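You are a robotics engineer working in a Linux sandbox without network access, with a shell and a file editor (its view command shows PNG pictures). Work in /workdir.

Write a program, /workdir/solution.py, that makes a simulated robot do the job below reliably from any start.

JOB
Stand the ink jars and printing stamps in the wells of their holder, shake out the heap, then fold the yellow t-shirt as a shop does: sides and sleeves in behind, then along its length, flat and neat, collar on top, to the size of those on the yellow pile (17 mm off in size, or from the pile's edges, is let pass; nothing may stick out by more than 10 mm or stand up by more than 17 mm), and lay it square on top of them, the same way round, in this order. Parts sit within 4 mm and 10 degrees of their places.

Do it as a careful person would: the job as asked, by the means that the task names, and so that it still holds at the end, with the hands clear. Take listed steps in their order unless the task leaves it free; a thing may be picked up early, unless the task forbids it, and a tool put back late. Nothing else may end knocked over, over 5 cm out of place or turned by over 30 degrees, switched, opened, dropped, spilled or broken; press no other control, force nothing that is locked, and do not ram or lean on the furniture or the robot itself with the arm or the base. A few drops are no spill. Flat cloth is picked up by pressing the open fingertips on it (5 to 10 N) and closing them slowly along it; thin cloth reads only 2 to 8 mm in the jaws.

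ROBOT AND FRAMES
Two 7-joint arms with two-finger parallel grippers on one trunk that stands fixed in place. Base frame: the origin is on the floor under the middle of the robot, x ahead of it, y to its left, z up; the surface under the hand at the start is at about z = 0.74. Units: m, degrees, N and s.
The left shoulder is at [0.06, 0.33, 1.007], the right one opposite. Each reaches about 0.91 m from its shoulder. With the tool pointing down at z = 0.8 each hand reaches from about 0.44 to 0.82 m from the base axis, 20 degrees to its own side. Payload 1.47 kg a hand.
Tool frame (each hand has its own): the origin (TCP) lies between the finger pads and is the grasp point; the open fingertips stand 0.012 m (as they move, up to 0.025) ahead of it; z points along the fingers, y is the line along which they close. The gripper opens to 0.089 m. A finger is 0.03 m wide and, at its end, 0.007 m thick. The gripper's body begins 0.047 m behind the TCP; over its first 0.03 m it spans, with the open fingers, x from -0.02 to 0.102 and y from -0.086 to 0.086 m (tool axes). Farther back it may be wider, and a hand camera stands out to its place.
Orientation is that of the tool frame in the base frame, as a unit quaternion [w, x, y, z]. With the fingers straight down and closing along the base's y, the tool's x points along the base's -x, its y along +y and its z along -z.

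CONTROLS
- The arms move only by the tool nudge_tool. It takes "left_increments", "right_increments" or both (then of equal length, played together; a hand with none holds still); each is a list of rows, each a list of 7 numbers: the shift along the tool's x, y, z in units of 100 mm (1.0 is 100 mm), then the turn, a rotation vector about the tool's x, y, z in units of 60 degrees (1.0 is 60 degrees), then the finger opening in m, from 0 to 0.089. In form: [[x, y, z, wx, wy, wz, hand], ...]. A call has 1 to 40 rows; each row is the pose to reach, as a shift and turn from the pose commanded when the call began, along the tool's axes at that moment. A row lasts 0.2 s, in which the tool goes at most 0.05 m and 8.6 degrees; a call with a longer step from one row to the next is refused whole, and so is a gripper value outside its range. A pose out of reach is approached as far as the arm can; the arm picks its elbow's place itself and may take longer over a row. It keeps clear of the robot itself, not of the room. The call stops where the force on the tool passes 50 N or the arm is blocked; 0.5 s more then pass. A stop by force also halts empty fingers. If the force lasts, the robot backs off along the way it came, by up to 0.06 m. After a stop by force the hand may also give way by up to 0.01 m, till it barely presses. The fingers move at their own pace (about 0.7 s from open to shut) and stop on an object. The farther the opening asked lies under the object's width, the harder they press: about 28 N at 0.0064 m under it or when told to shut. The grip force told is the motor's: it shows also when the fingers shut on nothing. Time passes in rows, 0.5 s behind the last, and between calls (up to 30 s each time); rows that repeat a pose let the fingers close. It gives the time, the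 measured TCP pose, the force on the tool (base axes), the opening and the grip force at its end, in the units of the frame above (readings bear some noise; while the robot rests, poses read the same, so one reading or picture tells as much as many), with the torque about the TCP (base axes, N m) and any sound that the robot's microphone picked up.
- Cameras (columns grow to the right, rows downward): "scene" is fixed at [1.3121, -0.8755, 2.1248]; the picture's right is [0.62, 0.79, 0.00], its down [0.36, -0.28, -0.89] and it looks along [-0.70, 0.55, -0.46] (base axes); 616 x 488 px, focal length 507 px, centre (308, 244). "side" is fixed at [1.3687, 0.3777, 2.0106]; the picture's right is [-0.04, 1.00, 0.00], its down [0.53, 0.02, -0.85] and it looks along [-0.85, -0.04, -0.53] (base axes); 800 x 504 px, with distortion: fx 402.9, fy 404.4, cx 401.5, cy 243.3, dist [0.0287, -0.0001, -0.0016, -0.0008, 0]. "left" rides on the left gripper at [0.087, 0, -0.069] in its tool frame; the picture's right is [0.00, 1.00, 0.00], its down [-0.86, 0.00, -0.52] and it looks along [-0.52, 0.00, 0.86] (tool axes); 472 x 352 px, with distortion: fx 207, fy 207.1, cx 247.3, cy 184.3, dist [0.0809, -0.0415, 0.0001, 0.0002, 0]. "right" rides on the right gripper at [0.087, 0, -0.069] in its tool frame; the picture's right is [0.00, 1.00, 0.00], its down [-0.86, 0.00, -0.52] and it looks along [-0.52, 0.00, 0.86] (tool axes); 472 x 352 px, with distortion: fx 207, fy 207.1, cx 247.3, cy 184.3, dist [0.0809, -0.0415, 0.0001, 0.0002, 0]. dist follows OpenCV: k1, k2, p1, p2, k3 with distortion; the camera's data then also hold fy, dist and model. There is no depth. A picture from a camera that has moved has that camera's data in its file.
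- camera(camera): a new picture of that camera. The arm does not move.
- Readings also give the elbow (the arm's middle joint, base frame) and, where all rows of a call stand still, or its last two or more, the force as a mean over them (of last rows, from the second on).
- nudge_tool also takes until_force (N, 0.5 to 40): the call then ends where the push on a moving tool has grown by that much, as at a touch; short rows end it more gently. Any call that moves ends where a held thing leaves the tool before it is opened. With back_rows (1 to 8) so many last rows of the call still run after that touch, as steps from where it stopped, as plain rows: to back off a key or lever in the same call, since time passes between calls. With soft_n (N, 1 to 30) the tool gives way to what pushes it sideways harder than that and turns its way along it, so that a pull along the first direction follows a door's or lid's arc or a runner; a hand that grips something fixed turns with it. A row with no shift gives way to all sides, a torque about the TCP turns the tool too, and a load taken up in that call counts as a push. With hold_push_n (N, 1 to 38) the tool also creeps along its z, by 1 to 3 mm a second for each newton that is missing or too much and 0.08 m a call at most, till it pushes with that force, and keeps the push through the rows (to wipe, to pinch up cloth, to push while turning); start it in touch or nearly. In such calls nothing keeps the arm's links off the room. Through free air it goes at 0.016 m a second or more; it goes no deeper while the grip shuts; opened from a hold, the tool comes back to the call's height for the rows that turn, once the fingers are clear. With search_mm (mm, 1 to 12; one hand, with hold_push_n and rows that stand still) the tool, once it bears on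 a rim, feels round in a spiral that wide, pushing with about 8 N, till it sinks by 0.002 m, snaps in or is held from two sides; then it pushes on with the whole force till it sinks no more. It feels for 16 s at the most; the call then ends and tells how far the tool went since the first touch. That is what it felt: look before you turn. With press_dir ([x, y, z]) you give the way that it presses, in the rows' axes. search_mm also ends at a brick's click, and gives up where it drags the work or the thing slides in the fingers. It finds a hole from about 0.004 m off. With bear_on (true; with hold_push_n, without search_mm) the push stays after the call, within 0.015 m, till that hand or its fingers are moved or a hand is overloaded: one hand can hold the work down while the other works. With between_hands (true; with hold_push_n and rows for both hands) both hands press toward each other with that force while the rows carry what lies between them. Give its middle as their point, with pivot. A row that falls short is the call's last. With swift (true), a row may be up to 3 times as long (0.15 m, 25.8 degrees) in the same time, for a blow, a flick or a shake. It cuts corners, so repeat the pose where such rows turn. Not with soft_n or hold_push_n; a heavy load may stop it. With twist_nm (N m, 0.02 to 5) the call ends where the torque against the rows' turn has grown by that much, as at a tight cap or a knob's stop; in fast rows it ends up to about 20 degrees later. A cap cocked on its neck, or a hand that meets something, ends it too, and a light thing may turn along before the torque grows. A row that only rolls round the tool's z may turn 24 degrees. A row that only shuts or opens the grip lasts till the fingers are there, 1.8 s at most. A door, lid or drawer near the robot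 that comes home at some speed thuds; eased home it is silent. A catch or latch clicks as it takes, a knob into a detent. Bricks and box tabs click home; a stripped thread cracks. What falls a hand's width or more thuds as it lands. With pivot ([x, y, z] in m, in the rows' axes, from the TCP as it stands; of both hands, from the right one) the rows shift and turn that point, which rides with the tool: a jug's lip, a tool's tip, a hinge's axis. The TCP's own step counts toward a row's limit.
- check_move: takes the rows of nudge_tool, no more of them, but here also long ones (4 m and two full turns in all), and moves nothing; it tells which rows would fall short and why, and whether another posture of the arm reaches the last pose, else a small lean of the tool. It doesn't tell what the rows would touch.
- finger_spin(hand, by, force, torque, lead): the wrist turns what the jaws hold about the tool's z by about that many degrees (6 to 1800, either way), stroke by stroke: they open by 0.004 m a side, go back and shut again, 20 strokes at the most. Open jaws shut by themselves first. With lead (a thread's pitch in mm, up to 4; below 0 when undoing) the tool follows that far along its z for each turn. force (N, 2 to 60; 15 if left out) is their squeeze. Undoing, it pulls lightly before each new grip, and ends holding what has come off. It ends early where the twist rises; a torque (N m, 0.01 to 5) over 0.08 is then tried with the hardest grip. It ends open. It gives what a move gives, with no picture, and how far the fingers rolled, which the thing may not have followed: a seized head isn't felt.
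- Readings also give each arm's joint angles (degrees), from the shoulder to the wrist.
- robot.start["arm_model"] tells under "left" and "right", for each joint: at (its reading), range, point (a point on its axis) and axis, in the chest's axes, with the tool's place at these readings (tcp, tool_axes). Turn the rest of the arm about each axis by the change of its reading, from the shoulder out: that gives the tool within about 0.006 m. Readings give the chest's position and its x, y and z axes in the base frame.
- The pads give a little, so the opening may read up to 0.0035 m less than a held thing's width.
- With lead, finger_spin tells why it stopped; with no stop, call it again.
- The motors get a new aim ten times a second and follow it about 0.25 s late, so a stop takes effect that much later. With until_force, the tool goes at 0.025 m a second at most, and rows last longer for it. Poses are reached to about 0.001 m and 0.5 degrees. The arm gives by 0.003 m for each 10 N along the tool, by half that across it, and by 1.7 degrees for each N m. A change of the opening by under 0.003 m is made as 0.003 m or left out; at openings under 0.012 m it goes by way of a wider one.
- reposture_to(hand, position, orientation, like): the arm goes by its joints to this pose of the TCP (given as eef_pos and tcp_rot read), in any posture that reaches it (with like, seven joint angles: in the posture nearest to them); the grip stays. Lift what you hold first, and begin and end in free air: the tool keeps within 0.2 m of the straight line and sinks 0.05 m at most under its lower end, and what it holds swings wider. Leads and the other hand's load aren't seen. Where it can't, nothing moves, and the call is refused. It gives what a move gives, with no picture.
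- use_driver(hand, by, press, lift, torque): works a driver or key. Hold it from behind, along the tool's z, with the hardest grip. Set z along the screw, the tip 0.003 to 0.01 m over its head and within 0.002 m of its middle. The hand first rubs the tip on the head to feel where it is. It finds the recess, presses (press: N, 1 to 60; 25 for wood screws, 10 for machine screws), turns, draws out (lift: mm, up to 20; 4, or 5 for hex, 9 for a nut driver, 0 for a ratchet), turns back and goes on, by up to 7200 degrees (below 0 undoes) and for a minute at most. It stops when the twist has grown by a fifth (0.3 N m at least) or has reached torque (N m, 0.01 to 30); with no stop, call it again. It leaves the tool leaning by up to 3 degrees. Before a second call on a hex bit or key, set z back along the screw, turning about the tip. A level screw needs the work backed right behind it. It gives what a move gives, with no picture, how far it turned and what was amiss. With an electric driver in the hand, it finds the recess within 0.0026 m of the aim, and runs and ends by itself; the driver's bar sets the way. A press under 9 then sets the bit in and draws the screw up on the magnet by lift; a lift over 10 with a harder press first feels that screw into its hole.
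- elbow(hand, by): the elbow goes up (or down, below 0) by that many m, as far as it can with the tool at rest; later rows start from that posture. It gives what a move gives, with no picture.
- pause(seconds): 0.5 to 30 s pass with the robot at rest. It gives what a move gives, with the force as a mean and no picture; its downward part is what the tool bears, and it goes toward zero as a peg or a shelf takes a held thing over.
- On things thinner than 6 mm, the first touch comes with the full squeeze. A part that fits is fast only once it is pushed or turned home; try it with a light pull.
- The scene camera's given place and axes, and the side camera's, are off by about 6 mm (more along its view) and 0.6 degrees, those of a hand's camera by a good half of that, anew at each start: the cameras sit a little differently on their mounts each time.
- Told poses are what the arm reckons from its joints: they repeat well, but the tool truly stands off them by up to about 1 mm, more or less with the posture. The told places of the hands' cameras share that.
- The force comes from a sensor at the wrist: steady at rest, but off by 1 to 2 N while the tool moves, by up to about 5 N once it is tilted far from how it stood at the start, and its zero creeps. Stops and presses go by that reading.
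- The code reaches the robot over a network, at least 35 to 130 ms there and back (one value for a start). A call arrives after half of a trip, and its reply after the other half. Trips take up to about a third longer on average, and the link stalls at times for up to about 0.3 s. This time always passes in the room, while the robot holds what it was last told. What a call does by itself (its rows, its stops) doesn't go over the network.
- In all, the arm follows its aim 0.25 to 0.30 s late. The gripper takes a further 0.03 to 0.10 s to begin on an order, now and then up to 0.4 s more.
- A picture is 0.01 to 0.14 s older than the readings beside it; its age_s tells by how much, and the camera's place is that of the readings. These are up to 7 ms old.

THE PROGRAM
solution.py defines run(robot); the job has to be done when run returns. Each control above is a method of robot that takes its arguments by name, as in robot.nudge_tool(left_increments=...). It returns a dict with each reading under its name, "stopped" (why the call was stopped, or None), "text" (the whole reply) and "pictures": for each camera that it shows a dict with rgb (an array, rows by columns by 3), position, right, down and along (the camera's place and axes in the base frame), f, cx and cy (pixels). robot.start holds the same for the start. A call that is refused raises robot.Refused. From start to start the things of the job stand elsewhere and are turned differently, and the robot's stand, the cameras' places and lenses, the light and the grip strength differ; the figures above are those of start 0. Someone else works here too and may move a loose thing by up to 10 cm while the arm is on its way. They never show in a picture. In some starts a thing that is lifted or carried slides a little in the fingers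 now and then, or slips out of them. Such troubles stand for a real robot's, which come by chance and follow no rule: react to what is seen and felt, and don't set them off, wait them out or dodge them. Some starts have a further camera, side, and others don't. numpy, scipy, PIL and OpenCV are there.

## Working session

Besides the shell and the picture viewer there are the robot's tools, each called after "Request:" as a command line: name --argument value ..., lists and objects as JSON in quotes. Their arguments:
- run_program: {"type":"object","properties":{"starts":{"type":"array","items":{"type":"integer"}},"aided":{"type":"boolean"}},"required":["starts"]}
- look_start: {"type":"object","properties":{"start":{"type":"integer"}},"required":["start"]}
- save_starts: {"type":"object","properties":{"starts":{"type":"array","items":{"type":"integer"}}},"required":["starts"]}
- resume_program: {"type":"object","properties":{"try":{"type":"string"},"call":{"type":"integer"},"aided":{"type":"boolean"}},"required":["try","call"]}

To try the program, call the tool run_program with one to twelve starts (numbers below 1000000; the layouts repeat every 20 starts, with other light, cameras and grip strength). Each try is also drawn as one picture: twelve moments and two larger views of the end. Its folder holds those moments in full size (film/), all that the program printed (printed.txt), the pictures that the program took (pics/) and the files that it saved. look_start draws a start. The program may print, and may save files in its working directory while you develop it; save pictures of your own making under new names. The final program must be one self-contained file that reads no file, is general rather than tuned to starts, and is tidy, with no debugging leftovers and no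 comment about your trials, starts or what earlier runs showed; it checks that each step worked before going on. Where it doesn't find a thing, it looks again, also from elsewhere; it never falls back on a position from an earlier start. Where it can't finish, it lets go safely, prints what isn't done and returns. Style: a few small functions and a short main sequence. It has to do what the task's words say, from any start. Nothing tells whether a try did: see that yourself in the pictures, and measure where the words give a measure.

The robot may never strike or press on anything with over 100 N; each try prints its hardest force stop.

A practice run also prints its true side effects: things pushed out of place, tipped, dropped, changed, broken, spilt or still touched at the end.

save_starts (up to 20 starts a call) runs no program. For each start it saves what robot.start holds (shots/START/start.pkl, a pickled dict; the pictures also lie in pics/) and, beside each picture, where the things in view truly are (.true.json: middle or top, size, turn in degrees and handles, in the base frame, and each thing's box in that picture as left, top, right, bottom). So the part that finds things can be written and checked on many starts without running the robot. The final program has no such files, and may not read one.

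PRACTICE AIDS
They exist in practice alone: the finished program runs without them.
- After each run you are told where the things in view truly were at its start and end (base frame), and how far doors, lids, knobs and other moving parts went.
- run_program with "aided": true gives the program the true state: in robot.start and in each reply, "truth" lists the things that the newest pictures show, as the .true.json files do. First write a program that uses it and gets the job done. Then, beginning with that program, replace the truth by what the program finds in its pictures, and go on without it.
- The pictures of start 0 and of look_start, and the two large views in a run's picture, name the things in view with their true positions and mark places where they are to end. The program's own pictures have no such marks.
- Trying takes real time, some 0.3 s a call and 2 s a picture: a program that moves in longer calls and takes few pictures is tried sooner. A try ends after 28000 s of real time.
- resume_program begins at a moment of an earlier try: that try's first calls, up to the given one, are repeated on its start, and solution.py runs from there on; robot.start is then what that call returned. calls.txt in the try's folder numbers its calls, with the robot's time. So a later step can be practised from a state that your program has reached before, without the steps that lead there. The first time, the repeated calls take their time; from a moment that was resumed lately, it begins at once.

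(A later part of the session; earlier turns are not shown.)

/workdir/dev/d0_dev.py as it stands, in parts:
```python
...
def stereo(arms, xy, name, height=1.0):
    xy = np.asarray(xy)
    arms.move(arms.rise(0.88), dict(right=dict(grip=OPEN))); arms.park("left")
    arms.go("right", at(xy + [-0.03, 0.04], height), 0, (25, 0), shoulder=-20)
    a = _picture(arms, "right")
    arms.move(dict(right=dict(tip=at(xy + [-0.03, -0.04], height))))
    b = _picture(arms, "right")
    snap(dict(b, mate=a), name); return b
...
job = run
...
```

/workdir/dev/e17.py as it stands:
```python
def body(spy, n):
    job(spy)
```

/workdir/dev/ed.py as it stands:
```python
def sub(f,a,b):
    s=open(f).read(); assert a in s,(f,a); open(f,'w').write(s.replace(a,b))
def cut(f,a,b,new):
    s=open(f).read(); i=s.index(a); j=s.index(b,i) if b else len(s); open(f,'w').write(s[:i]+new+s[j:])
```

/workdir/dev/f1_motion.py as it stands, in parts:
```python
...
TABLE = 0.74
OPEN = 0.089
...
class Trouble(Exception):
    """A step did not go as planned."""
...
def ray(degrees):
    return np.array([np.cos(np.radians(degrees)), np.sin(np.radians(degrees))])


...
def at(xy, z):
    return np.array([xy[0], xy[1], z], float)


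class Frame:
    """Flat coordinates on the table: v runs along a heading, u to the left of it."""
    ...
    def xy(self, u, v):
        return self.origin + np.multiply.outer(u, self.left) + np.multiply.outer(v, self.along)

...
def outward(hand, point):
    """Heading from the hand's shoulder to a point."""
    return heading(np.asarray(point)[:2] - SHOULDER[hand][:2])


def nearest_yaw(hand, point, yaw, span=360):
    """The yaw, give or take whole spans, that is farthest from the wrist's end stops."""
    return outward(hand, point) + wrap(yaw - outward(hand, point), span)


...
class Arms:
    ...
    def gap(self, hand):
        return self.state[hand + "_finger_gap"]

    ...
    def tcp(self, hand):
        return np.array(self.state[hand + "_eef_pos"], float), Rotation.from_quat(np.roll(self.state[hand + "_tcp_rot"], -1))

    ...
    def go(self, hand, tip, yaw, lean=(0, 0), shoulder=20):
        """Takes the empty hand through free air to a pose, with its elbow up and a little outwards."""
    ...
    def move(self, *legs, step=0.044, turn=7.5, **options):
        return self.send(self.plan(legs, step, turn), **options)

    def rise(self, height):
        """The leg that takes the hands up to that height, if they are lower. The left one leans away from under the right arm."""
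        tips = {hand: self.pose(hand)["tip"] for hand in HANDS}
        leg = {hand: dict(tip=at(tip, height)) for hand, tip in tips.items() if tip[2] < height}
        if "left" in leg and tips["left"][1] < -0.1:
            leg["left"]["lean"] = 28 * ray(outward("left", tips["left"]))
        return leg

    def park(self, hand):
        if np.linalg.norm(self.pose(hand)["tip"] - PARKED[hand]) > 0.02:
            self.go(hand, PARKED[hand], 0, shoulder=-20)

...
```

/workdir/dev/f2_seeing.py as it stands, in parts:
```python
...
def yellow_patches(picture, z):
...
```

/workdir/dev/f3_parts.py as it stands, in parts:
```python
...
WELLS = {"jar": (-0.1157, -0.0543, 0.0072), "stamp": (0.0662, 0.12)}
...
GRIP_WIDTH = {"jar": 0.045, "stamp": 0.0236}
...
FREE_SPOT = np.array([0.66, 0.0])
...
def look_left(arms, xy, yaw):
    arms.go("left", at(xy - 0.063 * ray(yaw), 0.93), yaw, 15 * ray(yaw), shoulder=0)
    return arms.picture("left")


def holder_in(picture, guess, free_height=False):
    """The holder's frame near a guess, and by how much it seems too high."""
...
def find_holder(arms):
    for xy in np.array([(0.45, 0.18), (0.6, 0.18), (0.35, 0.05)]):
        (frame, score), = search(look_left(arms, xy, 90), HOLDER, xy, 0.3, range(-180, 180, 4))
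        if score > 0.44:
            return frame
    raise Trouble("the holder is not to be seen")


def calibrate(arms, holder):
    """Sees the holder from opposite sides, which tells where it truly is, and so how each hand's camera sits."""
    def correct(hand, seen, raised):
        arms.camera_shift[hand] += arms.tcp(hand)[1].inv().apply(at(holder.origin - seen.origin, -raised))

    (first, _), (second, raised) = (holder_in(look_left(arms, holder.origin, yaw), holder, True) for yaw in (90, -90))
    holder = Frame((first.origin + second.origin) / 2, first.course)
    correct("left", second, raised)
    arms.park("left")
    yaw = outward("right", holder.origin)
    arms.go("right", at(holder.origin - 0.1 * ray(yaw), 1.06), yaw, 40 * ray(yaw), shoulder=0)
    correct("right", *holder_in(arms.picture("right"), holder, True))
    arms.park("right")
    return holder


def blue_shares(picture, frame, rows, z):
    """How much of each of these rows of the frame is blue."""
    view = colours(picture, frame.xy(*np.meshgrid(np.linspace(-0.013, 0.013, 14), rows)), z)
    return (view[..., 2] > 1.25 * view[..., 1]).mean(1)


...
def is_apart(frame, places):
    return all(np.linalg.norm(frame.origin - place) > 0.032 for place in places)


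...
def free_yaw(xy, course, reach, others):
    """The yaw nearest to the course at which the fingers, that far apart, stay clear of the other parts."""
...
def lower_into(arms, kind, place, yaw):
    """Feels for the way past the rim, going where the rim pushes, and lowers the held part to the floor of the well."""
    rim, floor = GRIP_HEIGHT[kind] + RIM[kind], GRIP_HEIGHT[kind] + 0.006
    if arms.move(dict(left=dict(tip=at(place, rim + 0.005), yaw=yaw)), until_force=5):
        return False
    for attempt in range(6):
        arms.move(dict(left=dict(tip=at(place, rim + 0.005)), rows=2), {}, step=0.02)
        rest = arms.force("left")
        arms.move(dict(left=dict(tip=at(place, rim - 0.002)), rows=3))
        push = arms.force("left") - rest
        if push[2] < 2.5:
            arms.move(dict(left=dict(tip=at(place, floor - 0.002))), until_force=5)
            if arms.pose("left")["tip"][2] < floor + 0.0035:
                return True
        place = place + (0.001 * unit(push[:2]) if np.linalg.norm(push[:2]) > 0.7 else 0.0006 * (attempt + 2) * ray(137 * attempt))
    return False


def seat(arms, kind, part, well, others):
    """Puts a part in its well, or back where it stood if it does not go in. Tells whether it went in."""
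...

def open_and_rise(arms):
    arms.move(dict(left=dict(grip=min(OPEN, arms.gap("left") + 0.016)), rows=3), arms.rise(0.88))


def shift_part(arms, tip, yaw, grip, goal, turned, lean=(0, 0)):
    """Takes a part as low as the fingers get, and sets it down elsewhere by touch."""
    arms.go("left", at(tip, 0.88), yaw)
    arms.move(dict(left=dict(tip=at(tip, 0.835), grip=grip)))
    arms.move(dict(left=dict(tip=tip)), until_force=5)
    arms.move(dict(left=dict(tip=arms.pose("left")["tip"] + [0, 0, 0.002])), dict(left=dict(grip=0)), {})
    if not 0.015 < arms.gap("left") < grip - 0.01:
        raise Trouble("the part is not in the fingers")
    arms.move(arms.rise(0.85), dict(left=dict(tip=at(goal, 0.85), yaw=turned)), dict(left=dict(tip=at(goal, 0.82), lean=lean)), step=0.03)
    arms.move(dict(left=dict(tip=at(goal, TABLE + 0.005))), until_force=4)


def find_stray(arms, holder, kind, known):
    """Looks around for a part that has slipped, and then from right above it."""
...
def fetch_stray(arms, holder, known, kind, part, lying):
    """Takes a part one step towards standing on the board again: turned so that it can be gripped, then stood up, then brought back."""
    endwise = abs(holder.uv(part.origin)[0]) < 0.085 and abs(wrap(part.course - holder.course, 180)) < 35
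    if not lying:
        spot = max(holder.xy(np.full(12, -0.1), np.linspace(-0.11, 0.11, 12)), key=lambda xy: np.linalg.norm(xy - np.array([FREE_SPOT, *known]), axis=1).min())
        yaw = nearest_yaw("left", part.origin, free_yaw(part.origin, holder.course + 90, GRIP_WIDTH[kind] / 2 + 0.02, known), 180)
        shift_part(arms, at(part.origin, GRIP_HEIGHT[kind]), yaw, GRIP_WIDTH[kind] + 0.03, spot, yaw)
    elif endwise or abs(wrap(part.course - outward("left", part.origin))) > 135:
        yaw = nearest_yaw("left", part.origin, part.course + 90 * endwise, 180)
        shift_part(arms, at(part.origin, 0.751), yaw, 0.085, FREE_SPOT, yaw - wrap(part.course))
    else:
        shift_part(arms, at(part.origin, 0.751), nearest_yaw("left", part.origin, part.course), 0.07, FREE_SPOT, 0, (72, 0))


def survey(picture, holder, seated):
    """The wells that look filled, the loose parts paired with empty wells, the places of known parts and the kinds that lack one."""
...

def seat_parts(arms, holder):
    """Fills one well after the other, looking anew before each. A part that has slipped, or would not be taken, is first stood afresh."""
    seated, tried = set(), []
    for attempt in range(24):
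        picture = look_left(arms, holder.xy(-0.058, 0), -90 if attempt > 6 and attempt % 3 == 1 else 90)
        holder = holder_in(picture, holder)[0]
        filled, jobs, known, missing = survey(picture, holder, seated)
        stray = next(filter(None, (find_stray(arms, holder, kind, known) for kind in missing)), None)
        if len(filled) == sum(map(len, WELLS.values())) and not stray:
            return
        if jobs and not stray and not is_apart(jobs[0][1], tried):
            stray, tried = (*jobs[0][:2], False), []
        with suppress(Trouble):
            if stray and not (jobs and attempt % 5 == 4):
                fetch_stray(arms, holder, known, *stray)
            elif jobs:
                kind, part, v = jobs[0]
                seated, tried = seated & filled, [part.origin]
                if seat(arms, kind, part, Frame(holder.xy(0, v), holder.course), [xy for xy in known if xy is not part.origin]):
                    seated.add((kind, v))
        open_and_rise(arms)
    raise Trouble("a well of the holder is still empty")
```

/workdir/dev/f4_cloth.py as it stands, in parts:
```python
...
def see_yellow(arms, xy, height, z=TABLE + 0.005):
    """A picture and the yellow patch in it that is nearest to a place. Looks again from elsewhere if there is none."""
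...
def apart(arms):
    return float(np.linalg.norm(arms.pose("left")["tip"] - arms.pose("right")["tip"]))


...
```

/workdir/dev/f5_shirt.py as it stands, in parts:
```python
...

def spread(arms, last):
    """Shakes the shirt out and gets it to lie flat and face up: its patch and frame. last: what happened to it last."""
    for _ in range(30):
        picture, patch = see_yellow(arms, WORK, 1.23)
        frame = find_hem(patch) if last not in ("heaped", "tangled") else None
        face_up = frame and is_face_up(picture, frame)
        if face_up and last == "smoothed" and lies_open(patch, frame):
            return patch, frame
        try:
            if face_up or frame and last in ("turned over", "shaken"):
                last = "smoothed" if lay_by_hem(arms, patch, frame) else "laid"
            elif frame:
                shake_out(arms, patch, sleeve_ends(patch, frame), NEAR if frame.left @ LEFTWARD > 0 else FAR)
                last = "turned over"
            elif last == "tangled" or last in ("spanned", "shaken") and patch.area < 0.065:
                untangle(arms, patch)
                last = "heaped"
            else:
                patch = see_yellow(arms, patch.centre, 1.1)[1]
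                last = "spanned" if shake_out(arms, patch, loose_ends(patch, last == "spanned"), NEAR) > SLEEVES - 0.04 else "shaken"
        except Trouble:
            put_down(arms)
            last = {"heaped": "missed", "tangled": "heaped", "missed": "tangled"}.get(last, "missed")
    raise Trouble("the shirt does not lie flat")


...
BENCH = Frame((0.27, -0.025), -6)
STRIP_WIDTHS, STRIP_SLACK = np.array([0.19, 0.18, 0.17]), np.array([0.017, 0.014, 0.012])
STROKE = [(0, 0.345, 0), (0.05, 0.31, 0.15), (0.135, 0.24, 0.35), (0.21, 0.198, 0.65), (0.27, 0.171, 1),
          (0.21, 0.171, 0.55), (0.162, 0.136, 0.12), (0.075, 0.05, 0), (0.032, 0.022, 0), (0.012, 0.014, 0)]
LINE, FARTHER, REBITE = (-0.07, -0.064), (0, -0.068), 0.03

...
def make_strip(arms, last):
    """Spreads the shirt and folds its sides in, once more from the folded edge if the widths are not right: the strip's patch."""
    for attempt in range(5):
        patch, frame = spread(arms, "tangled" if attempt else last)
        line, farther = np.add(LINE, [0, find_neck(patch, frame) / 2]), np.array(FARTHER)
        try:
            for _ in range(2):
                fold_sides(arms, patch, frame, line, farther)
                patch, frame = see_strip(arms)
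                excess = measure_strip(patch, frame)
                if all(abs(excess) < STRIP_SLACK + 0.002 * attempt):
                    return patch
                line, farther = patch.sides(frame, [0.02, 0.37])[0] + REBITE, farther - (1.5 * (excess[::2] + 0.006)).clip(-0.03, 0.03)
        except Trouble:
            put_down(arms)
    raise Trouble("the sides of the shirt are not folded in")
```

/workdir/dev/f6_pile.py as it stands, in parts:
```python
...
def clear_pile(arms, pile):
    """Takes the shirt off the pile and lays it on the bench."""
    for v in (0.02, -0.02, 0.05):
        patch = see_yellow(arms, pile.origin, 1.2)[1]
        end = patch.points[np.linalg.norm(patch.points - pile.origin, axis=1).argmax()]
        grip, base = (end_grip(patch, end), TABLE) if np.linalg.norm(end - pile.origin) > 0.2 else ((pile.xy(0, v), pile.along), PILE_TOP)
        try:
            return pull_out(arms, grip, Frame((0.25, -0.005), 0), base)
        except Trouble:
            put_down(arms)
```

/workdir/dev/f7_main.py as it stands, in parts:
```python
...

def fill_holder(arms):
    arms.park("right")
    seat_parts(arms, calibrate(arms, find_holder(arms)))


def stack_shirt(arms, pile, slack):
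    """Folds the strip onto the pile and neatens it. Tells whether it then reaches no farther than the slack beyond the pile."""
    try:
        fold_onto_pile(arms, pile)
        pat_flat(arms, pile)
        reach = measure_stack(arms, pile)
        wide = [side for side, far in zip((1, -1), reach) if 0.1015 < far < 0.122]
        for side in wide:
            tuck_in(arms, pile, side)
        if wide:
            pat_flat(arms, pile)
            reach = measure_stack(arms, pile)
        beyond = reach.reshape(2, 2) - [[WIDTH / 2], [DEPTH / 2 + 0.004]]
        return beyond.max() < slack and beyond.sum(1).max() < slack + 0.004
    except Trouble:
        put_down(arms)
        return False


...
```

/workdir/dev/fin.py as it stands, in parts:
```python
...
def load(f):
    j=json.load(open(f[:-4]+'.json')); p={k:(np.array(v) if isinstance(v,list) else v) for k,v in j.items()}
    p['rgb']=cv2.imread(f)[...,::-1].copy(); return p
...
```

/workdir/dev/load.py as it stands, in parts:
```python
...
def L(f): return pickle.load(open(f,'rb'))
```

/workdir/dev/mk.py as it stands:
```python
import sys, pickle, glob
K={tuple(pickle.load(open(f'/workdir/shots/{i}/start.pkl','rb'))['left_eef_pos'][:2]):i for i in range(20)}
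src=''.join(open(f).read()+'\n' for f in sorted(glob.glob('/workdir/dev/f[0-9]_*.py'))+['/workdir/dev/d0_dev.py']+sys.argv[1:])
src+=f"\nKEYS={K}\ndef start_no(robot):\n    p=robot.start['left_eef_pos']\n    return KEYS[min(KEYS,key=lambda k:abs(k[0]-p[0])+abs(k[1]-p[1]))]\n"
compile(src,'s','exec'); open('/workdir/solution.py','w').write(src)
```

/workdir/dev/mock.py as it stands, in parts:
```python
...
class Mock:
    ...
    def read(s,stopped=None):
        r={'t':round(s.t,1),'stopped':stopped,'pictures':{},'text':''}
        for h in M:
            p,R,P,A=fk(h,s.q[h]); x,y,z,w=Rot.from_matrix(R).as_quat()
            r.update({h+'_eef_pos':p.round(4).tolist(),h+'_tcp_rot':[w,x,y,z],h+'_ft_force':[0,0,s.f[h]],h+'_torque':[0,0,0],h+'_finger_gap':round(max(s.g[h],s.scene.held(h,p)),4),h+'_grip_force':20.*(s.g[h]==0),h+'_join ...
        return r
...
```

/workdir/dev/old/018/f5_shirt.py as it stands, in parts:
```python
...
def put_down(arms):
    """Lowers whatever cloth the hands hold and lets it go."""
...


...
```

```bash
cd /workdir/dev; python3 - <<'EOF'
from ed import *
# parts
cut('f3_parts.py','def calibrate(','def blue_shares(','''def calibrate(arms, holder):
    """Sees the holder from opposite sides, which tells where it truly is, and so how each hand's camera sits."""
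    def correct(hand, seen, raised):
        if np.linalg.norm(holder.origin - seen.origin) > 0.014:
            raise Trouble("the holder has moved")
        arms.camera_shift[hand] += arms.tcp(hand)[1].inv().apply(at(holder.origin - seen.origin, -raised))

    (first, _), (second, raised) = (holder_in(look_left(arms, holder.origin, yaw), holder, True) for yaw in (90, -90))
    holder = Frame((first.origin + second.origin) / 2, first.course)
    correct("left", second, raised)
    arms.park("left")
    yaw = outward("right", holder.origin)
    arms.go("right", at(holder.origin - 0.1 * ray(yaw), 1.06), yaw, 40 * ray(yaw), shoulder=0)
    correct("right", *holder_in(arms.picture("right"), holder, True))
    return holder


''')
cut('f3_parts.py','def open_and_rise(','def shift_part(','''def open_and_rise(arms):
    with suppress(Trouble):
        arms.move(dict(left=dict(grip=min(OPEN, arms.gap("left") + 0.016)), rows=3))
    with suppress(Trouble):
        arms.move(arms.rise(0.88))


''')
sub('f3_parts.py','dict(left=dict(tip=at(goal, 0.82), lean=lean)), step=0.03)','dict(left=dict(tip=at(goal, 0.84), lean=lean)), step=0.03)')
sub('f3_parts.py','''        spot = max(holder.xy(np.full(12, -0.1), np.linspace(-0.11, 0.11, 12)), key=lambda xy: np.linalg.norm(xy - np.array([FREE_SPOT, *known]), axis=1).min())
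        yaw = nearest_yaw("left", part.origin, free_yaw(part.origin, holder.course + 90, GRIP_WIDTH[kind] / 2 + 0.02, known), 180)
''','''        others = np.array([FREE_SPOT + [0.1, 0], *(xy for xy in known if is_apart(part, [xy]))])
        spot = max(holder.xy(np.full(26, -0.11), np.linspace(-0.125, 0.125, 26)), key=lambda xy: np.linalg.norm(xy - others, axis=1).min())
        yaw = nearest_yaw("left", part.origin, free_yaw(part.origin, holder.course + 90, GRIP_WIDTH[kind] / 2 + 0.02, others), 180)
''')
cut('f3_parts.py','def seat_parts(',None,'''def seat_parts(arms, holder):
    """Fills one well after the other, looking anew before each. A part that has slipped, or twice would not go in, is first stood afresh."""
    seated, tried = set(), []
    for attempt in range(28):
        with suppress(Trouble):
            picture = look_left(arms, holder.xy(-0.058, 0), -90 if attempt > 6 and attempt % 3 == 1 else 90)
            holder = holder_in(picture, holder)[0]
            filled, jobs, known, missing = survey(picture, holder, seated)
            stray = next(filter(None, (find_stray(arms, holder, kind, known) for kind in missing)), None)
            if len(filled) == sum(map(len, WELLS.values())) and not stray:
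                return
            if jobs and not stray and sum(np.linalg.norm(jobs[0][1].origin - xy) < 0.015 for xy in tried) > 1:
                stray, tried = (*jobs[0][:2], False), []
            if stray and not (jobs and attempt % 5 == 4):
                fetch_stray(arms, holder, known, *stray)
            elif jobs:
                kind, part, v = jobs[0]
                seated, tried = seated & filled, [*tried[-1:], part.origin]
                if seat(arms, kind, part, Frame(holder.xy(0, v), holder.course), [xy for xy in known if xy is not part.origin]):
                    seated.add((kind, v))
        open_and_rise(arms)
    raise Trouble("a well of the holder is still empty")
''')
cut('f7_main.py','def fill_holder(','def stack_shirt(','''def fill_holder(arms):
    for _ in range(3):
        arms.park("right")
        with suppress(Trouble):
            holder = calibrate(arms, find_holder(arms))
            break
    else:
        raise Trouble("the holder is not to be seen")
    arms.park("right")
    seat_parts(arms, holder)


''')
# cloth
sub('f5_shirt.py','np.array([0.19, 0.18, 0.17]), np.array([0.017, 0.014, 0.012])','np.array([0.185, 0.18, 0.167]), np.array([0.021, 0.015, 0.013])')
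sub('f5_shirt.py','(0, -0.068), 0.03','(0.008, -0.078), 0.03')
sub('f5_shirt.py','excess[::2] + 0.006','excess[::2] + 0.011')
sub('f5_shirt.py','spread(arms, "tangled" if attempt else last)','spread(arms, last)')
sub('f5_shirt.py','''.clip(-0.03, 0.03)
        except Trouble:
            put_down(arms)
''','''.clip(-0.03, 0.03)
            last = "tangled"
        except Trouble:
            put_down(arms)
            last = "laid"
''')
sub('f5_shirt.py','for attempt in range(5):','for attempt in range(6):')
sub('f6_pile.py','''    """Takes the shirt off the pile and lays it on the bench."""
    for v in (0.02, -0.02, 0.05):
        patch = see_yellow(arms, pile.origin, 1.2)[1]
''','''    """Takes the shirt off the pile and lays it on the bench, unless the two already lie apart."""
    for v in (0.02, -0.02, 0.05):
        picture, patch = see_yellow(arms, pile.origin, 1.2)
        if len(yellow_patches(picture, TABLE)) > 1:
            return
''')
EOF
cat > t11.py <<'EOF'
exec(open('/workdir/dev/load.py').read())
for d in sorted(glob.glob('/workdir/runs/02[23]_*')):
    fs=sorted(glob.glob(d+'/shot_00[2-4]*'))
    h=Frame((0.44,0.246),0)
    print(d[-8:],[ (np.round(1000*(r[0].origin-h.origin)).astype(int).tolist(),round(1000*r[1])) for r in (holder_in(L(f),h,True) for f in fs)])
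EOF
python3 t11.py; cat m6.py
```

```text
2_start0 [([-3, 3], 0), ([0, -2], 0), ([-2, -2], 9)]
2_start1 [([-2, 3], -2), ([0, -4], -1), ([-3, 4], 5)]
_start10 [([-3, 2], -2), ([3, -1], -1), ([1, -4], 8)]
_start11 [([0, 0], 0), ([0, -1], 0), ([-2, -4], 8)]
2_start2 [([3, -7], 5), ([-2, 6], 6), ([1, 2], 0)]
2_start3 [([0, -4], 0), ([0, 2], -1), ([-1, -2], 3)]
2_start4 [([-5, 0], -7), ([5, 1], -7), ([-4, -1], 12)]
2_start5 [([-1, 3], 8), ([2, -3], 8), ([3, -1], 0)]
2_start6 [([-1, 2], 3), ([0, -4], 3), ([-2, 2], 7)]
2_start7 [([-8, -1], 4), ([7, -1], 4), ([0, -1], 5)]
2_start8 [([-2, 4], 0), ([1, -3], 1), ([-1, 2], 0)]
2_start9 [([-2, 4], 6), ([3, -2], 6), ([-4, 4], 4)]
start100 [([1, -1], 4), ([0, 0], 3), ([-3, 4], 1)]
start101 [([-2, 3], -1), ([3, -5], -2), ([1, 0], 1)]
start102 [([-3, 4], 5), ([2, -4], 5), ([-7, 1], 1)]
start103 [([-1, -3], 3), ([2, 3], 3), ([0, 5], 2)]
start112 [([0, -2], 0), ([2, 1], 0), ([-1, -3], 10)]
start113 [([-3, 3], 5), ([4, -4], 6), ([1, 1], 2)]
start114 [([0, 1], 4), ([1, 0], 4), ([2, -1], 9)]
start115 [([-3, -3], 5), ([-1, 2], 5), ([7, -3], 9)]
start116 [([-2, 2], 4), ([3, -3], 4), ([3, -3], 6)]
start117 [([1, 0], 4), ([-2, -1], 5), ([-5, -1], 3)]
start118 [([2, -2], 3), ([-2, 4], 3), ([1, -1], -1)]
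start119 [([0, -1], 0), ([0, 0], 1), ([1, 3], 8)]
import sys,os; sys.path[:0]=['/workdir/dev','/workdir']
from mock import *
import solution as S
os.makedirs('/tmp/m',exist_ok=True); os.chdir('/tmp/m')
class Sc:
    def held(s,h,p): return .045
    def show(s): return [],[]
holder=S.Frame((.44,.246),0)
for xy,c in [((.44,.18),90),((.44,.18),-90),((.33,.185),0),((.33,.185),180),((.55,.17),170),((.55,.17),-130),((.35,.15),130),((.66,0),0),((.66,0),50),((.66,0),-50),((.66,0),100),((.66,0),170),((.66,0),-120)]:
    open('log.txt','w'); m=Mock(2,Sc()); a=S.Arms(S.Spy(m)); a.park('right')
    
    try: S.fetch_stray(a,holder,[np.array([.315,.128])],"jar",S.Frame(xy,c),True); S.open_and_rise(a); r='ok'
    except S.Trouble as e: r=str(e)
    print(xy,c,r,[l[l.index('q['):].strip() for l in open('log.txt') if 'q[' in l][-4:-1:2], round(float(a.pose('left')['yaw'])))
```

```bash
cd /workdir/dev; sed -i 's/seen.origin) > 0.014/seen.origin) > 0.018/' f3_parts.py; cat > e18.py <<'EOF'
def body(spy, n):
    so = shake_out
    def so_(*a):
        if time.time() - spy.t0 > 2300: raise SystemError("time")
        return so(*a)
    globals()["shake_out"] = so_
    ms = measure_stack
    def ms_(arms, pile):
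        r = ms(arms, pile); stereo(arms, pile.origin, "stereo", 0.98); return r
    globals()["measure_stack"] = ms_
    job(spy)
EOF
python3 mk.py e18.py; python3 m6.py; python3 mk.py e17.py; timeout 300 python3 m5.py 1 | tail; python3 mk.py e18.py
```

```text
(0.44, 0.18) 90 ok ['q[36,32,3,112,-125,48,148]', 'q[35,46,5,107,-131,54,156]'] 0
(0.44, 0.18) -90 ok ['q[36,32,3,112,-125,48,148]', 'q[35,46,5,107,-131,54,156]'] 0
(0.33, 0.185) 0 ok ['q[25,51,7,59,-6,71,-59]', 'q[25,58,6,64,-6,59,-58]'] -90
(0.33, 0.185) 180 ok ['q[26,51,6,59,-5,71,121]', 'q[25,57,6,64,-6,59,122]'] 90
(0.55, 0.17) 170 ok ['q[25,51,7,59,-6,71,-144]', 'q[25,58,6,63,-6,59,-143]'] -175
(0.55, 0.17) -130 ok ['q[36,32,3,112,-125,48,148]', 'q[35,46,5,107,-131,54,156]'] 0
(0.35, 0.15) 130 ok ['q[24,51,8,59,-6,71,-143]', 'q[25,58,6,64,-6,59,-143]'] -175
(0.66, 0) 0 ok ['q[36,32,3,112,-125,48,148]', 'q[35,46,5,107,-131,54,156]'] 0
(0.66, 0) 50 ok ['q[36,32,3,112,-125,48,148]', 'q[35,46,5,107,-131,54,156]'] 0
(0.66, 0) -50 ok ['q[36,32,3,112,-125,48,148]', 'q[35,46,5,107,-131,54,156]'] 0
(0.66, 0) 100 ok ['q[36,32,3,112,-125,48,148]', 'q[35,46,5,107,-131,54,156]'] 0
(0.66, 0) 170 ok ['q[25,51,8,59,-6,71,-143]', 'q[25,58,6,64,-6,59,-143]'] -175
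(0.66, 0) -120 ok ['q[36,32,3,112,-125,48,148]', 'q[35,46,5,107,-131,54,156]'] 0
case 1
  push F(0.5949,-0.7590,-1.1) F(0.4907,-0.3366,28.9)
  push F(0.4926,-0.3357,28.8) F(0.5949,-0.7590,-1.1)
  time 279
```

Request:
run_program --starts '[117,119,204,205,206,207,208,209,210,211,212,214]' --aided true

```text
start 117: the program ran to its end; ended at 473 s after 256 calls; force stops 0; side effects: none; picture: runs/024_start117/film.png
truly, at the start (base frame, m): fabric ink jar middle [0.315, 0.128, 0.775], turned -90.0 degrees; fabric ink jar middle [0.383, 0.14, 0.775], turned -90.0 degrees; fabric ink jar middle [0.451, 0.128, 0.775], turned -90.0 degrees; printing stamp middle [0.516, 0.133, 0.767], turned -90.0 degrees; printing stamp middle [0.572, 0.133, 0.767], turned -90.0 degrees; yellow t-shirt middle [0.323, -0.133, 0.772], its own corners (two of the hem, then the upper outer ends) [[0.244, -0.137, 0.741], [0.316, -0.128, 0.741], [0.372, -0.231, 0.741], [0.268, -0.056, 0.741]], the middle of its top edge [0.407, -0.155, 0.745], 21% lying open; ink holder middle [0.44, 0.246, 0.757], turned -90.0 degrees; ink board middle [0.44, 0.188, 0.748], turned -90.0 degrees
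truly, at the end (base frame, m): fabric ink jar middle [0.323, 0.245, 0.781], turned -90.0 degrees; fabric ink jar middle [0.386, 0.246, 0.781], turned -90.0 degrees; fabric ink jar middle [0.449, 0.246, 0.781], turned -90.0 degrees; printing stamp middle [0.507, 0.247, 0.773], turned -88.0 degrees; printing stamp middle [0.561, 0.247, 0.773], turned -90.0 degrees; yellow t-shirt middle [0.519, -0.64, 0.793], its own corners (two of the hem, then the upper outer ends) [[0.578, -0.563, 0.786], [0.601, -0.641, 0.788], [0.579, -0.595, 0.792], [0.57, -0.618, 0.787]], the middle of its top edge [0.625, -0.587, 0.783], 30% lying open; folded yellow t-shirt middle [0.532, -0.636, 0.771], turned -65.0 degrees; folded yellow t-shirt middle [0.531, -0.644, 0.75], turned -66.0 degrees; ink holder middle [0.44, 0.247, 0.757], turned -90.0 degrees; ink board middle [0.44, 0.188, 0.748], turned -90.0 degrees

start 119: the program ran to its end; ended at 506 s after 266 calls; force stops 0; side effects: none; picture: runs/024_start119/film.png
truly, at the start (base frame, m): fabric ink jar middle [0.315, 0.128, 0.775], turned -90.0 degrees; fabric ink jar middle [0.383, 0.14, 0.775], turned -90.0 degrees; fabric ink jar middle [0.451, 0.128, 0.775], turned -90.0 degrees; printing stamp middle [0.516, 0.133, 0.767], turned -90.0 degrees; printing stamp middle [0.572, 0.133, 0.767], turned -90.0 degrees; yellow t-shirt middle [0.317, -0.151, 0.772], its own corners (two of the hem, then the upper outer ends) [[0.396, -0.147, 0.741], [0.324, -0.156, 0.741], [0.268, -0.053, 0.741], [0.372, -0.228, 0.741]], the middle of its top edge [0.233, -0.129, 0.745], 21% lying open; ink holder middle [0.44, 0.246, 0.757], turned -90.0 degrees; ink board middle [0.44, 0.188, 0.748], turned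 -90.0 degrees
truly, at the end (base frame, m): fabric ink jar middle [0.325, 0.246, 0.781], turned -90.0 degrees; fabric ink jar middle [0.386, 0.247, 0.781], turned -90.0 degrees; fabric ink jar middle [0.449, 0.246, 0.781], turned -90.0 degrees; printing stamp middle [0.508, 0.246, 0.773], turned -90.0 degrees; printing stamp middle [0.561, 0.246, 0.773], turned -91.0 degrees; yellow t-shirt middle [0.529, -0.652, 0.794], its own corners (two of the hem, then the upper outer ends) [[0.636, -0.608, 0.793], [0.588, -0.707, 0.791], [0.594, -0.635, 0.79], [0.56, -0.671, 0.794]], the middle of its top edge [0.65, -0.657, 0.783], 30% lying open; folded yellow t-shirt middle [0.54, -0.654, 0.771], turned -98.0 degrees; folded yellow t-shirt middle [0.538, -0.66, 0.75], turned -98.0 degrees; ink holder middle [0.441, 0.246, 0.757], turned -90.0 degrees; ink board middle [0.44, 0.188, 0.748], turned -90.0 degrees

start 204: the program ran to its end; ended at 630 s after 315 calls; force stops 0; side effects: none; picture: runs/024_start204/film.png
truly, at the start (base frame, m): fabric ink jar middle [0.315, 0.128, 0.775], turned -90.0 degrees; fabric ink jar middle [0.383, 0.14, 0.775], turned -90.0 degrees; fabric ink jar middle [0.451, 0.128, 0.775], turned -90.0 degrees; printing stamp middle [0.516, 0.133, 0.767], turned -90.0 degrees; printing stamp middle [0.572, 0.133, 0.767], turned -90.0 degrees; yellow t-shirt middle [0.317, -0.151, 0.772], its own corners (two of the hem, then the upper outer ends) [[0.396, -0.147, 0.741], [0.324, -0.156, 0.741], [0.268, -0.053, 0.741], [0.372, -0.228, 0.741]], the middle of its top edge [0.233, -0.129, 0.745], 21% lying open; ink holder middle [0.44, 0.246, 0.757], turned -90.0 degrees; ink board middle [0.44, 0.188,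 0.748], turned -90.0 degrees
truly, at the end (base frame, m): fabric ink jar middle [0.322, 0.247, 0.781], turned -90.0 degrees; fabric ink jar middle [0.385, 0.246, 0.781], turned -90.0 degrees; fabric ink jar middle [0.448, 0.246, 0.781], turned -90.0 degrees; printing stamp middle [0.507, 0.246, 0.773], turned -92.0 degrees; printing stamp middle [0.56, 0.246, 0.773], turned -91.0 degrees; yellow t-shirt middle [0.413, -0.256, 0.761], its own corners (two of the hem, then the upper outer ends) [[0.363, -0.159, 0.741], [0.358, -0.186, 0.744], [0.437, -0.31, 0.766], [0.43, -0.144, 0.797]], the middle of its top edge [0.451, -0.394, 0.764], 24% lying open; ink holder middle [0.44, 0.246, 0.757], turned -90.0 degrees; ink board middle [0.44, 0.188, 0.748], turned -90.0 degrees
EXC SystemError('time')

start 205: the program ran to its end; ended at 481 s after 261 calls; force stops 0; side effects: none; picture: runs/024_start205/film.png
truly, at the start (base frame, m): fabric ink jar middle [0.315, 0.128, 0.775], turned -90.0 degrees; fabric ink jar middle [0.383, 0.14, 0.775], turned -90.0 degrees; fabric ink jar middle [0.451, 0.128, 0.775], turned -90.0 degrees; printing stamp middle [0.516, 0.133, 0.767], turned -90.0 degrees; printing stamp middle [0.572, 0.133, 0.767], turned -90.0 degrees; yellow t-shirt middle [0.323, -0.133, 0.772], its own corners (two of the hem, then the upper outer ends) [[0.244, -0.137, 0.741], [0.316, -0.128, 0.741], [0.372, -0.231, 0.741], [0.268, -0.056, 0.741]], the middle of its top edge [0.407, -0.155, 0.745], 21% lying open; ink holder middle [0.44, 0.246, 0.757], turned -90.0 degrees; ink board middle [0.44, 0.188, 0.748], turned -90.0 degrees
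truly, at the end (base frame, m): fabric ink jar middle [0.325, 0.247, 0.781], turned -90.0 degrees; fabric ink jar middle [0.387, 0.246, 0.781], turned -90.0 degrees; fabric ink jar middle [0.449, 0.247, 0.781], turned -90.0 degrees; printing stamp middle [0.508, 0.245, 0.773], turned -91.0 degrees; printing stamp middle [0.562, 0.246, 0.773], turned -91.0 degrees; yellow t-shirt middle [0.561, -0.715, 0.792], its own corners (two of the hem, then the upper outer ends) [[0.675, -0.664, 0.793], [0.629, -0.782, 0.788], [0.632, -0.69, 0.791], [0.588, -0.749, 0.793]], the middle of its top edge [0.677, -0.724, 0.783], 30% lying open; folded yellow t-shirt middle [0.573, -0.72, 0.771], turned -101.0 degrees; folded yellow t-shirt middle [0.568, -0.727, 0.75], turned -102.0 degrees; ink holder middle [0.441, 0.246, 0.757], turned -90.0 degrees; ink board middle [0.441, 0.188, 0.748], turned -90.0 degrees

start 206: the program ran to its end; ended at 595 s after 330 calls; force stops 0; side effects: none; picture: runs/024_start206/film.png
truly, at the start (base frame, m): fabric ink jar middle [0.315, 0.128, 0.775], turned -90.0 degrees; fabric ink jar middle [0.383, 0.14, 0.775], turned -90.0 degrees; fabric ink jar middle [0.451, 0.128, 0.775], turned -90.0 degrees; printing stamp middle [0.516, 0.133, 0.767], turned -90.0 degrees; printing stamp middle [0.572, 0.133, 0.767], turned -90.0 degrees; yellow t-shirt middle [0.323, -0.133, 0.772], its own corners (two of the hem, then the upper outer ends) [[0.244, -0.138, 0.741], [0.316, -0.129, 0.741], [0.372, -0.231, 0.741], [0.268, -0.056, 0.741]], the middle of its top edge [0.407, -0.155, 0.745], 21% lying open; ink holder middle [0.44, 0.246, 0.757], turned -90.0 degrees; ink board middle [0.44, 0.188, 0.748], turned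 -90.0 degrees
truly, at the end (base frame, m): fabric ink jar middle [0.325, 0.247, 0.781], turned -90.0 degrees; fabric ink jar middle [0.387, 0.246, 0.781], turned -91.0 degrees; fabric ink jar middle [0.449, 0.245, 0.781], turned -90.0 degrees; printing stamp middle [0.508, 0.245, 0.773], turned -91.0 degrees; printing stamp middle [0.561, 0.247, 0.773], turned -89.0 degrees; yellow t-shirt middle [0.446, -0.139, 0.747], its own corners (two of the hem, then the upper outer ends) [[0.292, -0.031, 0.746], [0.322, -0.233, 0.747], [0.49, -0.306, 0.741], [0.572, -0.007, 0.741]], the middle of its top edge [0.63, -0.175, 0.742], 78% lying open; ink holder middle [0.441, 0.246, 0.757], turned -90.0 degrees; ink board middle [0.44, 0.188, 0.748], turned -90.0 degrees
EXC SystemError('time')

start 207: the program ran to its end; ended at 486 s after 263 calls; force stops 0; side effects: none; picture: runs/024_start207/film.png
truly, at the start (base frame, m): fabric ink jar middle [0.315, 0.128, 0.775], turned -90.0 degrees; fabric ink jar middle [0.383, 0.14, 0.775], turned -90.0 degrees; fabric ink jar middle [0.451, 0.128, 0.775], turned -90.0 degrees; printing stamp middle [0.516, 0.133, 0.767], turned -90.0 degrees; printing stamp middle [0.572, 0.133, 0.767], turned -90.0 degrees; yellow t-shirt middle [0.317, -0.151, 0.772], its own corners (two of the hem, then the upper outer ends) [[0.396, -0.147, 0.741], [0.324, -0.156, 0.741], [0.268, -0.053, 0.741], [0.372, -0.228, 0.741]], the middle of its top edge [0.233, -0.129, 0.745], 21% lying open; ink holder middle [0.44, 0.246, 0.757], turned -90.0 degrees; ink board middle [0.44, 0.188, 0.748], turned -90.0 degrees
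truly, at the end (base frame, m): fabric ink jar middle [0.324, 0.246, 0.781], turned -90.0 degrees; fabric ink jar middle [0.386, 0.245, 0.781], turned -87.0 degrees; fabric ink jar middle [0.448, 0.246, 0.781], turned -90.0 degrees; printing stamp middle [0.507, 0.245, 0.773], turned -90.0 degrees; printing stamp middle [0.562, 0.246, 0.773], turned -90.0 degrees; yellow t-shirt middle [0.438, -0.671, 0.794], its own corners (two of the hem, then the upper outer ends) [[0.539, -0.662, 0.789], [0.501, -0.732, 0.786], [0.511, -0.66, 0.795], [0.47, -0.691, 0.788]], the middle of its top edge [0.552, -0.698, 0.783], 28% lying open; folded yellow t-shirt middle [0.45, -0.675, 0.771], turned -106.0 degrees; folded yellow t-shirt middle [0.446, -0.678, 0.75], turned -108.0 degrees; ink holder middle [0.441, 0.245, 0.757], turned -90.0 degrees; ink board middle [0.44, 0.188, 0.748], turned -90.0 degrees

start 208: the program ran to its end; ended at 397 s after 212 calls; force stops 0; side effects: none; picture: runs/024_start208/film.png
truly, at the start (base frame, m): fabric ink jar middle [0.315, 0.128, 0.775], turned -90.0 degrees; fabric ink jar middle [0.383, 0.14, 0.775], turned -90.0 degrees; fabric ink jar middle [0.451, 0.128, 0.775], turned -90.0 degrees; printing stamp middle [0.516, 0.133, 0.767], turned -90.0 degrees; printing stamp middle [0.572, 0.133, 0.767], turned -90.0 degrees; yellow t-shirt middle [0.317, -0.151, 0.772], its own corners (two of the hem, then the upper outer ends) [[0.396, -0.147, 0.741], [0.324, -0.156, 0.741], [0.268, -0.053, 0.741], [0.372, -0.228, 0.741]], the middle of its top edge [0.233, -0.129, 0.745], 21% lying open; ink holder middle [0.44, 0.246, 0.757], turned -90.0 degrees; ink board middle [0.44, 0.188, 0.748], turned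 -90.0 degrees
truly, at the end (base frame, m): fabric ink jar middle [0.324, 0.246, 0.781], turned -90.0 degrees; fabric ink jar middle [0.385, 0.247, 0.781], turned -90.0 degrees; fabric ink jar middle [0.448, 0.247, 0.781], turned -91.0 degrees; printing stamp middle [0.506, 0.246, 0.773], turned -90.0 degrees; printing stamp middle [0.562, 0.246, 0.773], turned -90.0 degrees; yellow t-shirt middle [0.654, -0.694, 0.794], its own corners (two of the hem, then the upper outer ends) [[0.728, -0.63, 0.787], [0.757, -0.718, 0.786], [0.683, -0.635, 0.798], [0.707, -0.672, 0.791]], the middle of its top edge [0.765, -0.659, 0.783], 29% lying open; folded yellow t-shirt middle [0.662, -0.69, 0.771], turned -70.0 degrees; folded yellow t-shirt middle [0.664, -0.692, 0.75], turned -72.0 degrees; ink holder middle [0.44, 0.246, 0.757], turned -90.0 degrees; ink board middle [0.44, 0.188, 0.748], turned -90.0 degrees

start 209: the program ran to its end; ended at 601 s after 330 calls; force stops 0; side effects: none; picture: runs/024_start209/film.png
truly, at the start (base frame, m): fabric ink jar middle [0.315, 0.128, 0.775], turned -90.0 degrees; fabric ink jar middle [0.383, 0.14, 0.775], turned -90.0 degrees; fabric ink jar middle [0.451, 0.128, 0.775], turned -90.0 degrees; printing stamp middle [0.516, 0.133, 0.767], turned -90.0 degrees; printing stamp middle [0.572, 0.133, 0.767], turned -90.0 degrees; yellow t-shirt middle [0.317, -0.151, 0.772], its own corners (two of the hem, then the upper outer ends) [[0.396, -0.147, 0.741], [0.324, -0.156, 0.741], [0.268, -0.053, 0.741], [0.372, -0.228, 0.741]], the middle of its top edge [0.233, -0.129, 0.745], 21% lying open; ink holder middle [0.44, 0.246, 0.757], turned -90.0 degrees; ink board middle [0.44, 0.188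, 0.748], turned -90.0 degrees
truly, at the end (base frame, m): fabric ink jar middle [0.321, 0.246, 0.781], turned -94.0 degrees; fabric ink jar middle [0.384, 0.246, 0.781], turned -90.0 degrees; fabric ink jar middle [0.447, 0.245, 0.781], turned -90.0 degrees; printing stamp middle [0.506, 0.245, 0.773], turned -91.0 degrees; printing stamp middle [0.56, 0.245, 0.773], turned -91.0 degrees; yellow t-shirt middle [0.479, -0.193, 0.751], its own corners (two of the hem, then the upper outer ends) [[0.71, -0.212, 0.742], [0.673, -0.103, 0.742], [0.381, -0.132, 0.741], [0.371, -0.324, 0.745]], the middle of its top edge [0.32, -0.254, 0.744], 70% lying open; ink holder middle [0.439, 0.246, 0.757], turned -90.0 degrees; ink board middle [0.44, 0.188, 0.748], turned -90.0 degrees
EXC SystemError('time')

start 210: the program ran to its end; ended at 538 s after 286 calls; force stops 0; side effects: none; picture: runs/024_start210/film.png
truly, at the start (base frame, m): fabric ink jar middle [0.315, 0.128, 0.775], turned -90.0 degrees; fabric ink jar middle [0.383, 0.14, 0.775], turned -90.0 degrees; fabric ink jar middle [0.451, 0.128, 0.775], turned -90.0 degrees; printing stamp middle [0.516, 0.133, 0.767], turned -90.0 degrees; printing stamp middle [0.572, 0.133, 0.767], turned -90.0 degrees; yellow t-shirt middle [0.317, -0.151, 0.772], its own corners (two of the hem, then the upper outer ends) [[0.396, -0.147, 0.741], [0.324, -0.156, 0.741], [0.268, -0.053, 0.741], [0.372, -0.228, 0.741]], the middle of its top edge [0.233, -0.129, 0.745], 21% lying open; ink holder middle [0.44, 0.246, 0.757], turned -90.0 degrees; ink board middle [0.44, 0.188, 0.748], turned -90.0 degrees
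truly, at the end (base frame, m): fabric ink jar middle [0.324, 0.246, 0.781], turned -90.0 degrees; fabric ink jar middle [0.384, 0.246, 0.781], turned -89.0 degrees; fabric ink jar middle [0.447, 0.246, 0.781], turned -90.0 degrees; printing stamp middle [0.507, 0.247, 0.773], turned -90.0 degrees; printing stamp middle [0.562, 0.246, 0.773], turned -90.0 degrees; yellow t-shirt middle [0.422, -0.25, 0.758], its own corners (two of the hem, then the upper outer ends) [[0.329, -0.224, 0.744], [0.428, -0.217, 0.748], [0.363, -0.355, 0.746], [0.403, -0.135, 0.793]], the middle of its top edge [0.438, -0.386, 0.773], 30% lying open; ink holder middle [0.441, 0.246, 0.757], turned -90.0 degrees; ink board middle [0.44, 0.188, 0.748], turned -90.0 degrees
EXC SystemError('time')

start 211: the program ran to its end; ended at 524 s after 267 calls; force stops 0; side effects: none; picture: runs/024_start211/film.png
truly, at the start (base frame, m): fabric ink jar middle [0.315, 0.128, 0.775], turned -90.0 degrees; fabric ink jar middle [0.383, 0.14, 0.775], turned -90.0 degrees; fabric ink jar middle [0.451, 0.128, 0.775], turned -90.0 degrees; printing stamp middle [0.516, 0.133, 0.767], turned -90.0 degrees; printing stamp middle [0.572, 0.133, 0.767], turned -90.0 degrees; yellow t-shirt middle [0.323, -0.133, 0.772], its own corners (two of the hem, then the upper outer ends) [[0.244, -0.138, 0.741], [0.316, -0.129, 0.741], [0.372, -0.231, 0.741], [0.268, -0.056, 0.741]], the middle of its top edge [0.407, -0.155, 0.745], 21% lying open; ink holder middle [0.44, 0.246, 0.757], turned -90.0 degrees; ink board middle [0.44, 0.188, 0.748], turned -90.0 degrees
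truly, at the end (base frame, m): fabric ink jar middle [0.324, 0.245, 0.781], turned -90.0 degrees; fabric ink jar middle [0.385, 0.246, 0.781], turned -90.0 degrees; fabric ink jar middle [0.448, 0.245, 0.781], turned -90.0 degrees; printing stamp middle [0.506, 0.246, 0.773], turned -90.0 degrees; printing stamp middle [0.561, 0.247, 0.773], turned -91.0 degrees; yellow t-shirt middle [0.411, -0.252, 0.764], its own corners (two of the hem, then the upper outer ends) [[0.443, -0.401, 0.762], [0.298, -0.291, 0.745], [0.39, -0.174, 0.741], [0.439, -0.131, 0.758]], the middle of its top edge [0.441, -0.151, 0.742], 30% lying open; ink holder middle [0.44, 0.246, 0.757], turned -90.0 degrees; ink board middle [0.44, 0.188, 0.748], turned -90.0 degrees
EXC SystemError('time')

start 212: the program ran to its end; ended at 412 s after 214 calls; force stops 0; side effects: none; picture: runs/024_start212/film.png
truly, at the start (base frame, m): fabric ink jar middle [0.315, 0.128, 0.775], turned -90.0 degrees; fabric ink jar middle [0.383, 0.14, 0.775], turned -90.0 degrees; fabric ink jar middle [0.451, 0.128, 0.775], turned -90.0 degrees; printing stamp middle [0.516, 0.133, 0.767], turned -90.0 degrees; printing stamp middle [0.572, 0.133, 0.767], turned -90.0 degrees; yellow t-shirt middle [0.317, -0.151, 0.772], its own corners (two of the hem, then the upper outer ends) [[0.396, -0.147, 0.741], [0.324, -0.156, 0.741], [0.268, -0.053, 0.741], [0.372, -0.228, 0.741]], the middle of its top edge [0.233, -0.129, 0.745], 21% lying open; ink holder middle [0.44, 0.246, 0.757], turned -90.0 degrees; ink board middle [0.44, 0.188, 0.748], turned -90.0 degrees
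truly, at the end (base frame, m): fabric ink jar middle [0.324, 0.245, 0.781], turned -94.0 degrees; fabric ink jar middle [0.387, 0.246, 0.781], turned -90.0 degrees; fabric ink jar middle [0.448, 0.247, 0.781], turned -90.0 degrees; printing stamp middle [0.507, 0.246, 0.773], turned -90.0 degrees; printing stamp middle [0.561, 0.246, 0.773], turned -90.0 degrees; yellow t-shirt middle [0.56, -0.744, 0.794], its own corners (two of the hem, then the upper outer ends) [[0.65, -0.714, 0.788], [0.656, -0.8, 0.787], [0.601, -0.687, 0.799], [0.612, -0.734, 0.79]], the middle of its top edge [0.674, -0.735, 0.783], 29% lying open; folded yellow t-shirt middle [0.573, -0.745, 0.771], turned -88.0 degrees; folded yellow t-shirt middle [0.575, -0.748, 0.75], turned -90.0 degrees; ink holder middle [0.441, 0.246, 0.757], turned -90.0 degrees; ink board middle [0.44, 0.188, 0.748], turned -90.0 degrees

start 214: the program ran to its end; ended at 584 s after 324 calls; force stops 0; side effects: none; picture: runs/024_start214/film.png
truly, at the start (base frame, m): fabric ink jar middle [0.315, 0.128, 0.775], turned -90.0 degrees; fabric ink jar middle [0.383, 0.14, 0.775], turned -90.0 degrees; fabric ink jar middle [0.451, 0.128, 0.775], turned -90.0 degrees; printing stamp middle [0.516, 0.133, 0.767], turned -90.0 degrees; printing stamp middle [0.572, 0.133, 0.767], turned -90.0 degrees; yellow t-shirt middle [0.317, -0.151, 0.772], its own corners (two of the hem, then the upper outer ends) [[0.396, -0.147, 0.741], [0.324, -0.156, 0.741], [0.268, -0.053, 0.741], [0.372, -0.228, 0.741]], the middle of its top edge [0.233, -0.129, 0.745], 21% lying open; ink holder middle [0.44, 0.246, 0.757], turned -90.0 degrees; ink board middle [0.44, 0.188, 0.748], turned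 -90.0 degrees
truly, at the end (base frame, m): fabric ink jar middle [0.324, 0.245, 0.781], turned -90.0 degrees; fabric ink jar middle [0.387, 0.244, 0.781], turned -90.0 degrees; fabric ink jar middle [0.449, 0.244, 0.781], turned -90.0 degrees; printing stamp middle [0.508, 0.246, 0.773], turned -90.0 degrees; printing stamp middle [0.562, 0.245, 0.773], turned -90.0 degrees; yellow t-shirt middle [0.482, -0.174, 0.749], its own corners (two of the hem, then the upper outer ends) [[0.667, -0.045, 0.753], [0.69, -0.249, 0.742], [0.428, -0.32, 0.741], [0.347, -0.126, 0.768]], the middle of its top edge [0.316, -0.19, 0.748], 73% lying open; ink holder middle [0.442, 0.245, 0.757], turned -90.0 degrees; ink board middle [0.441, 0.188, 0.748], turned -90.0 degrees
EXC SystemError('time')
```

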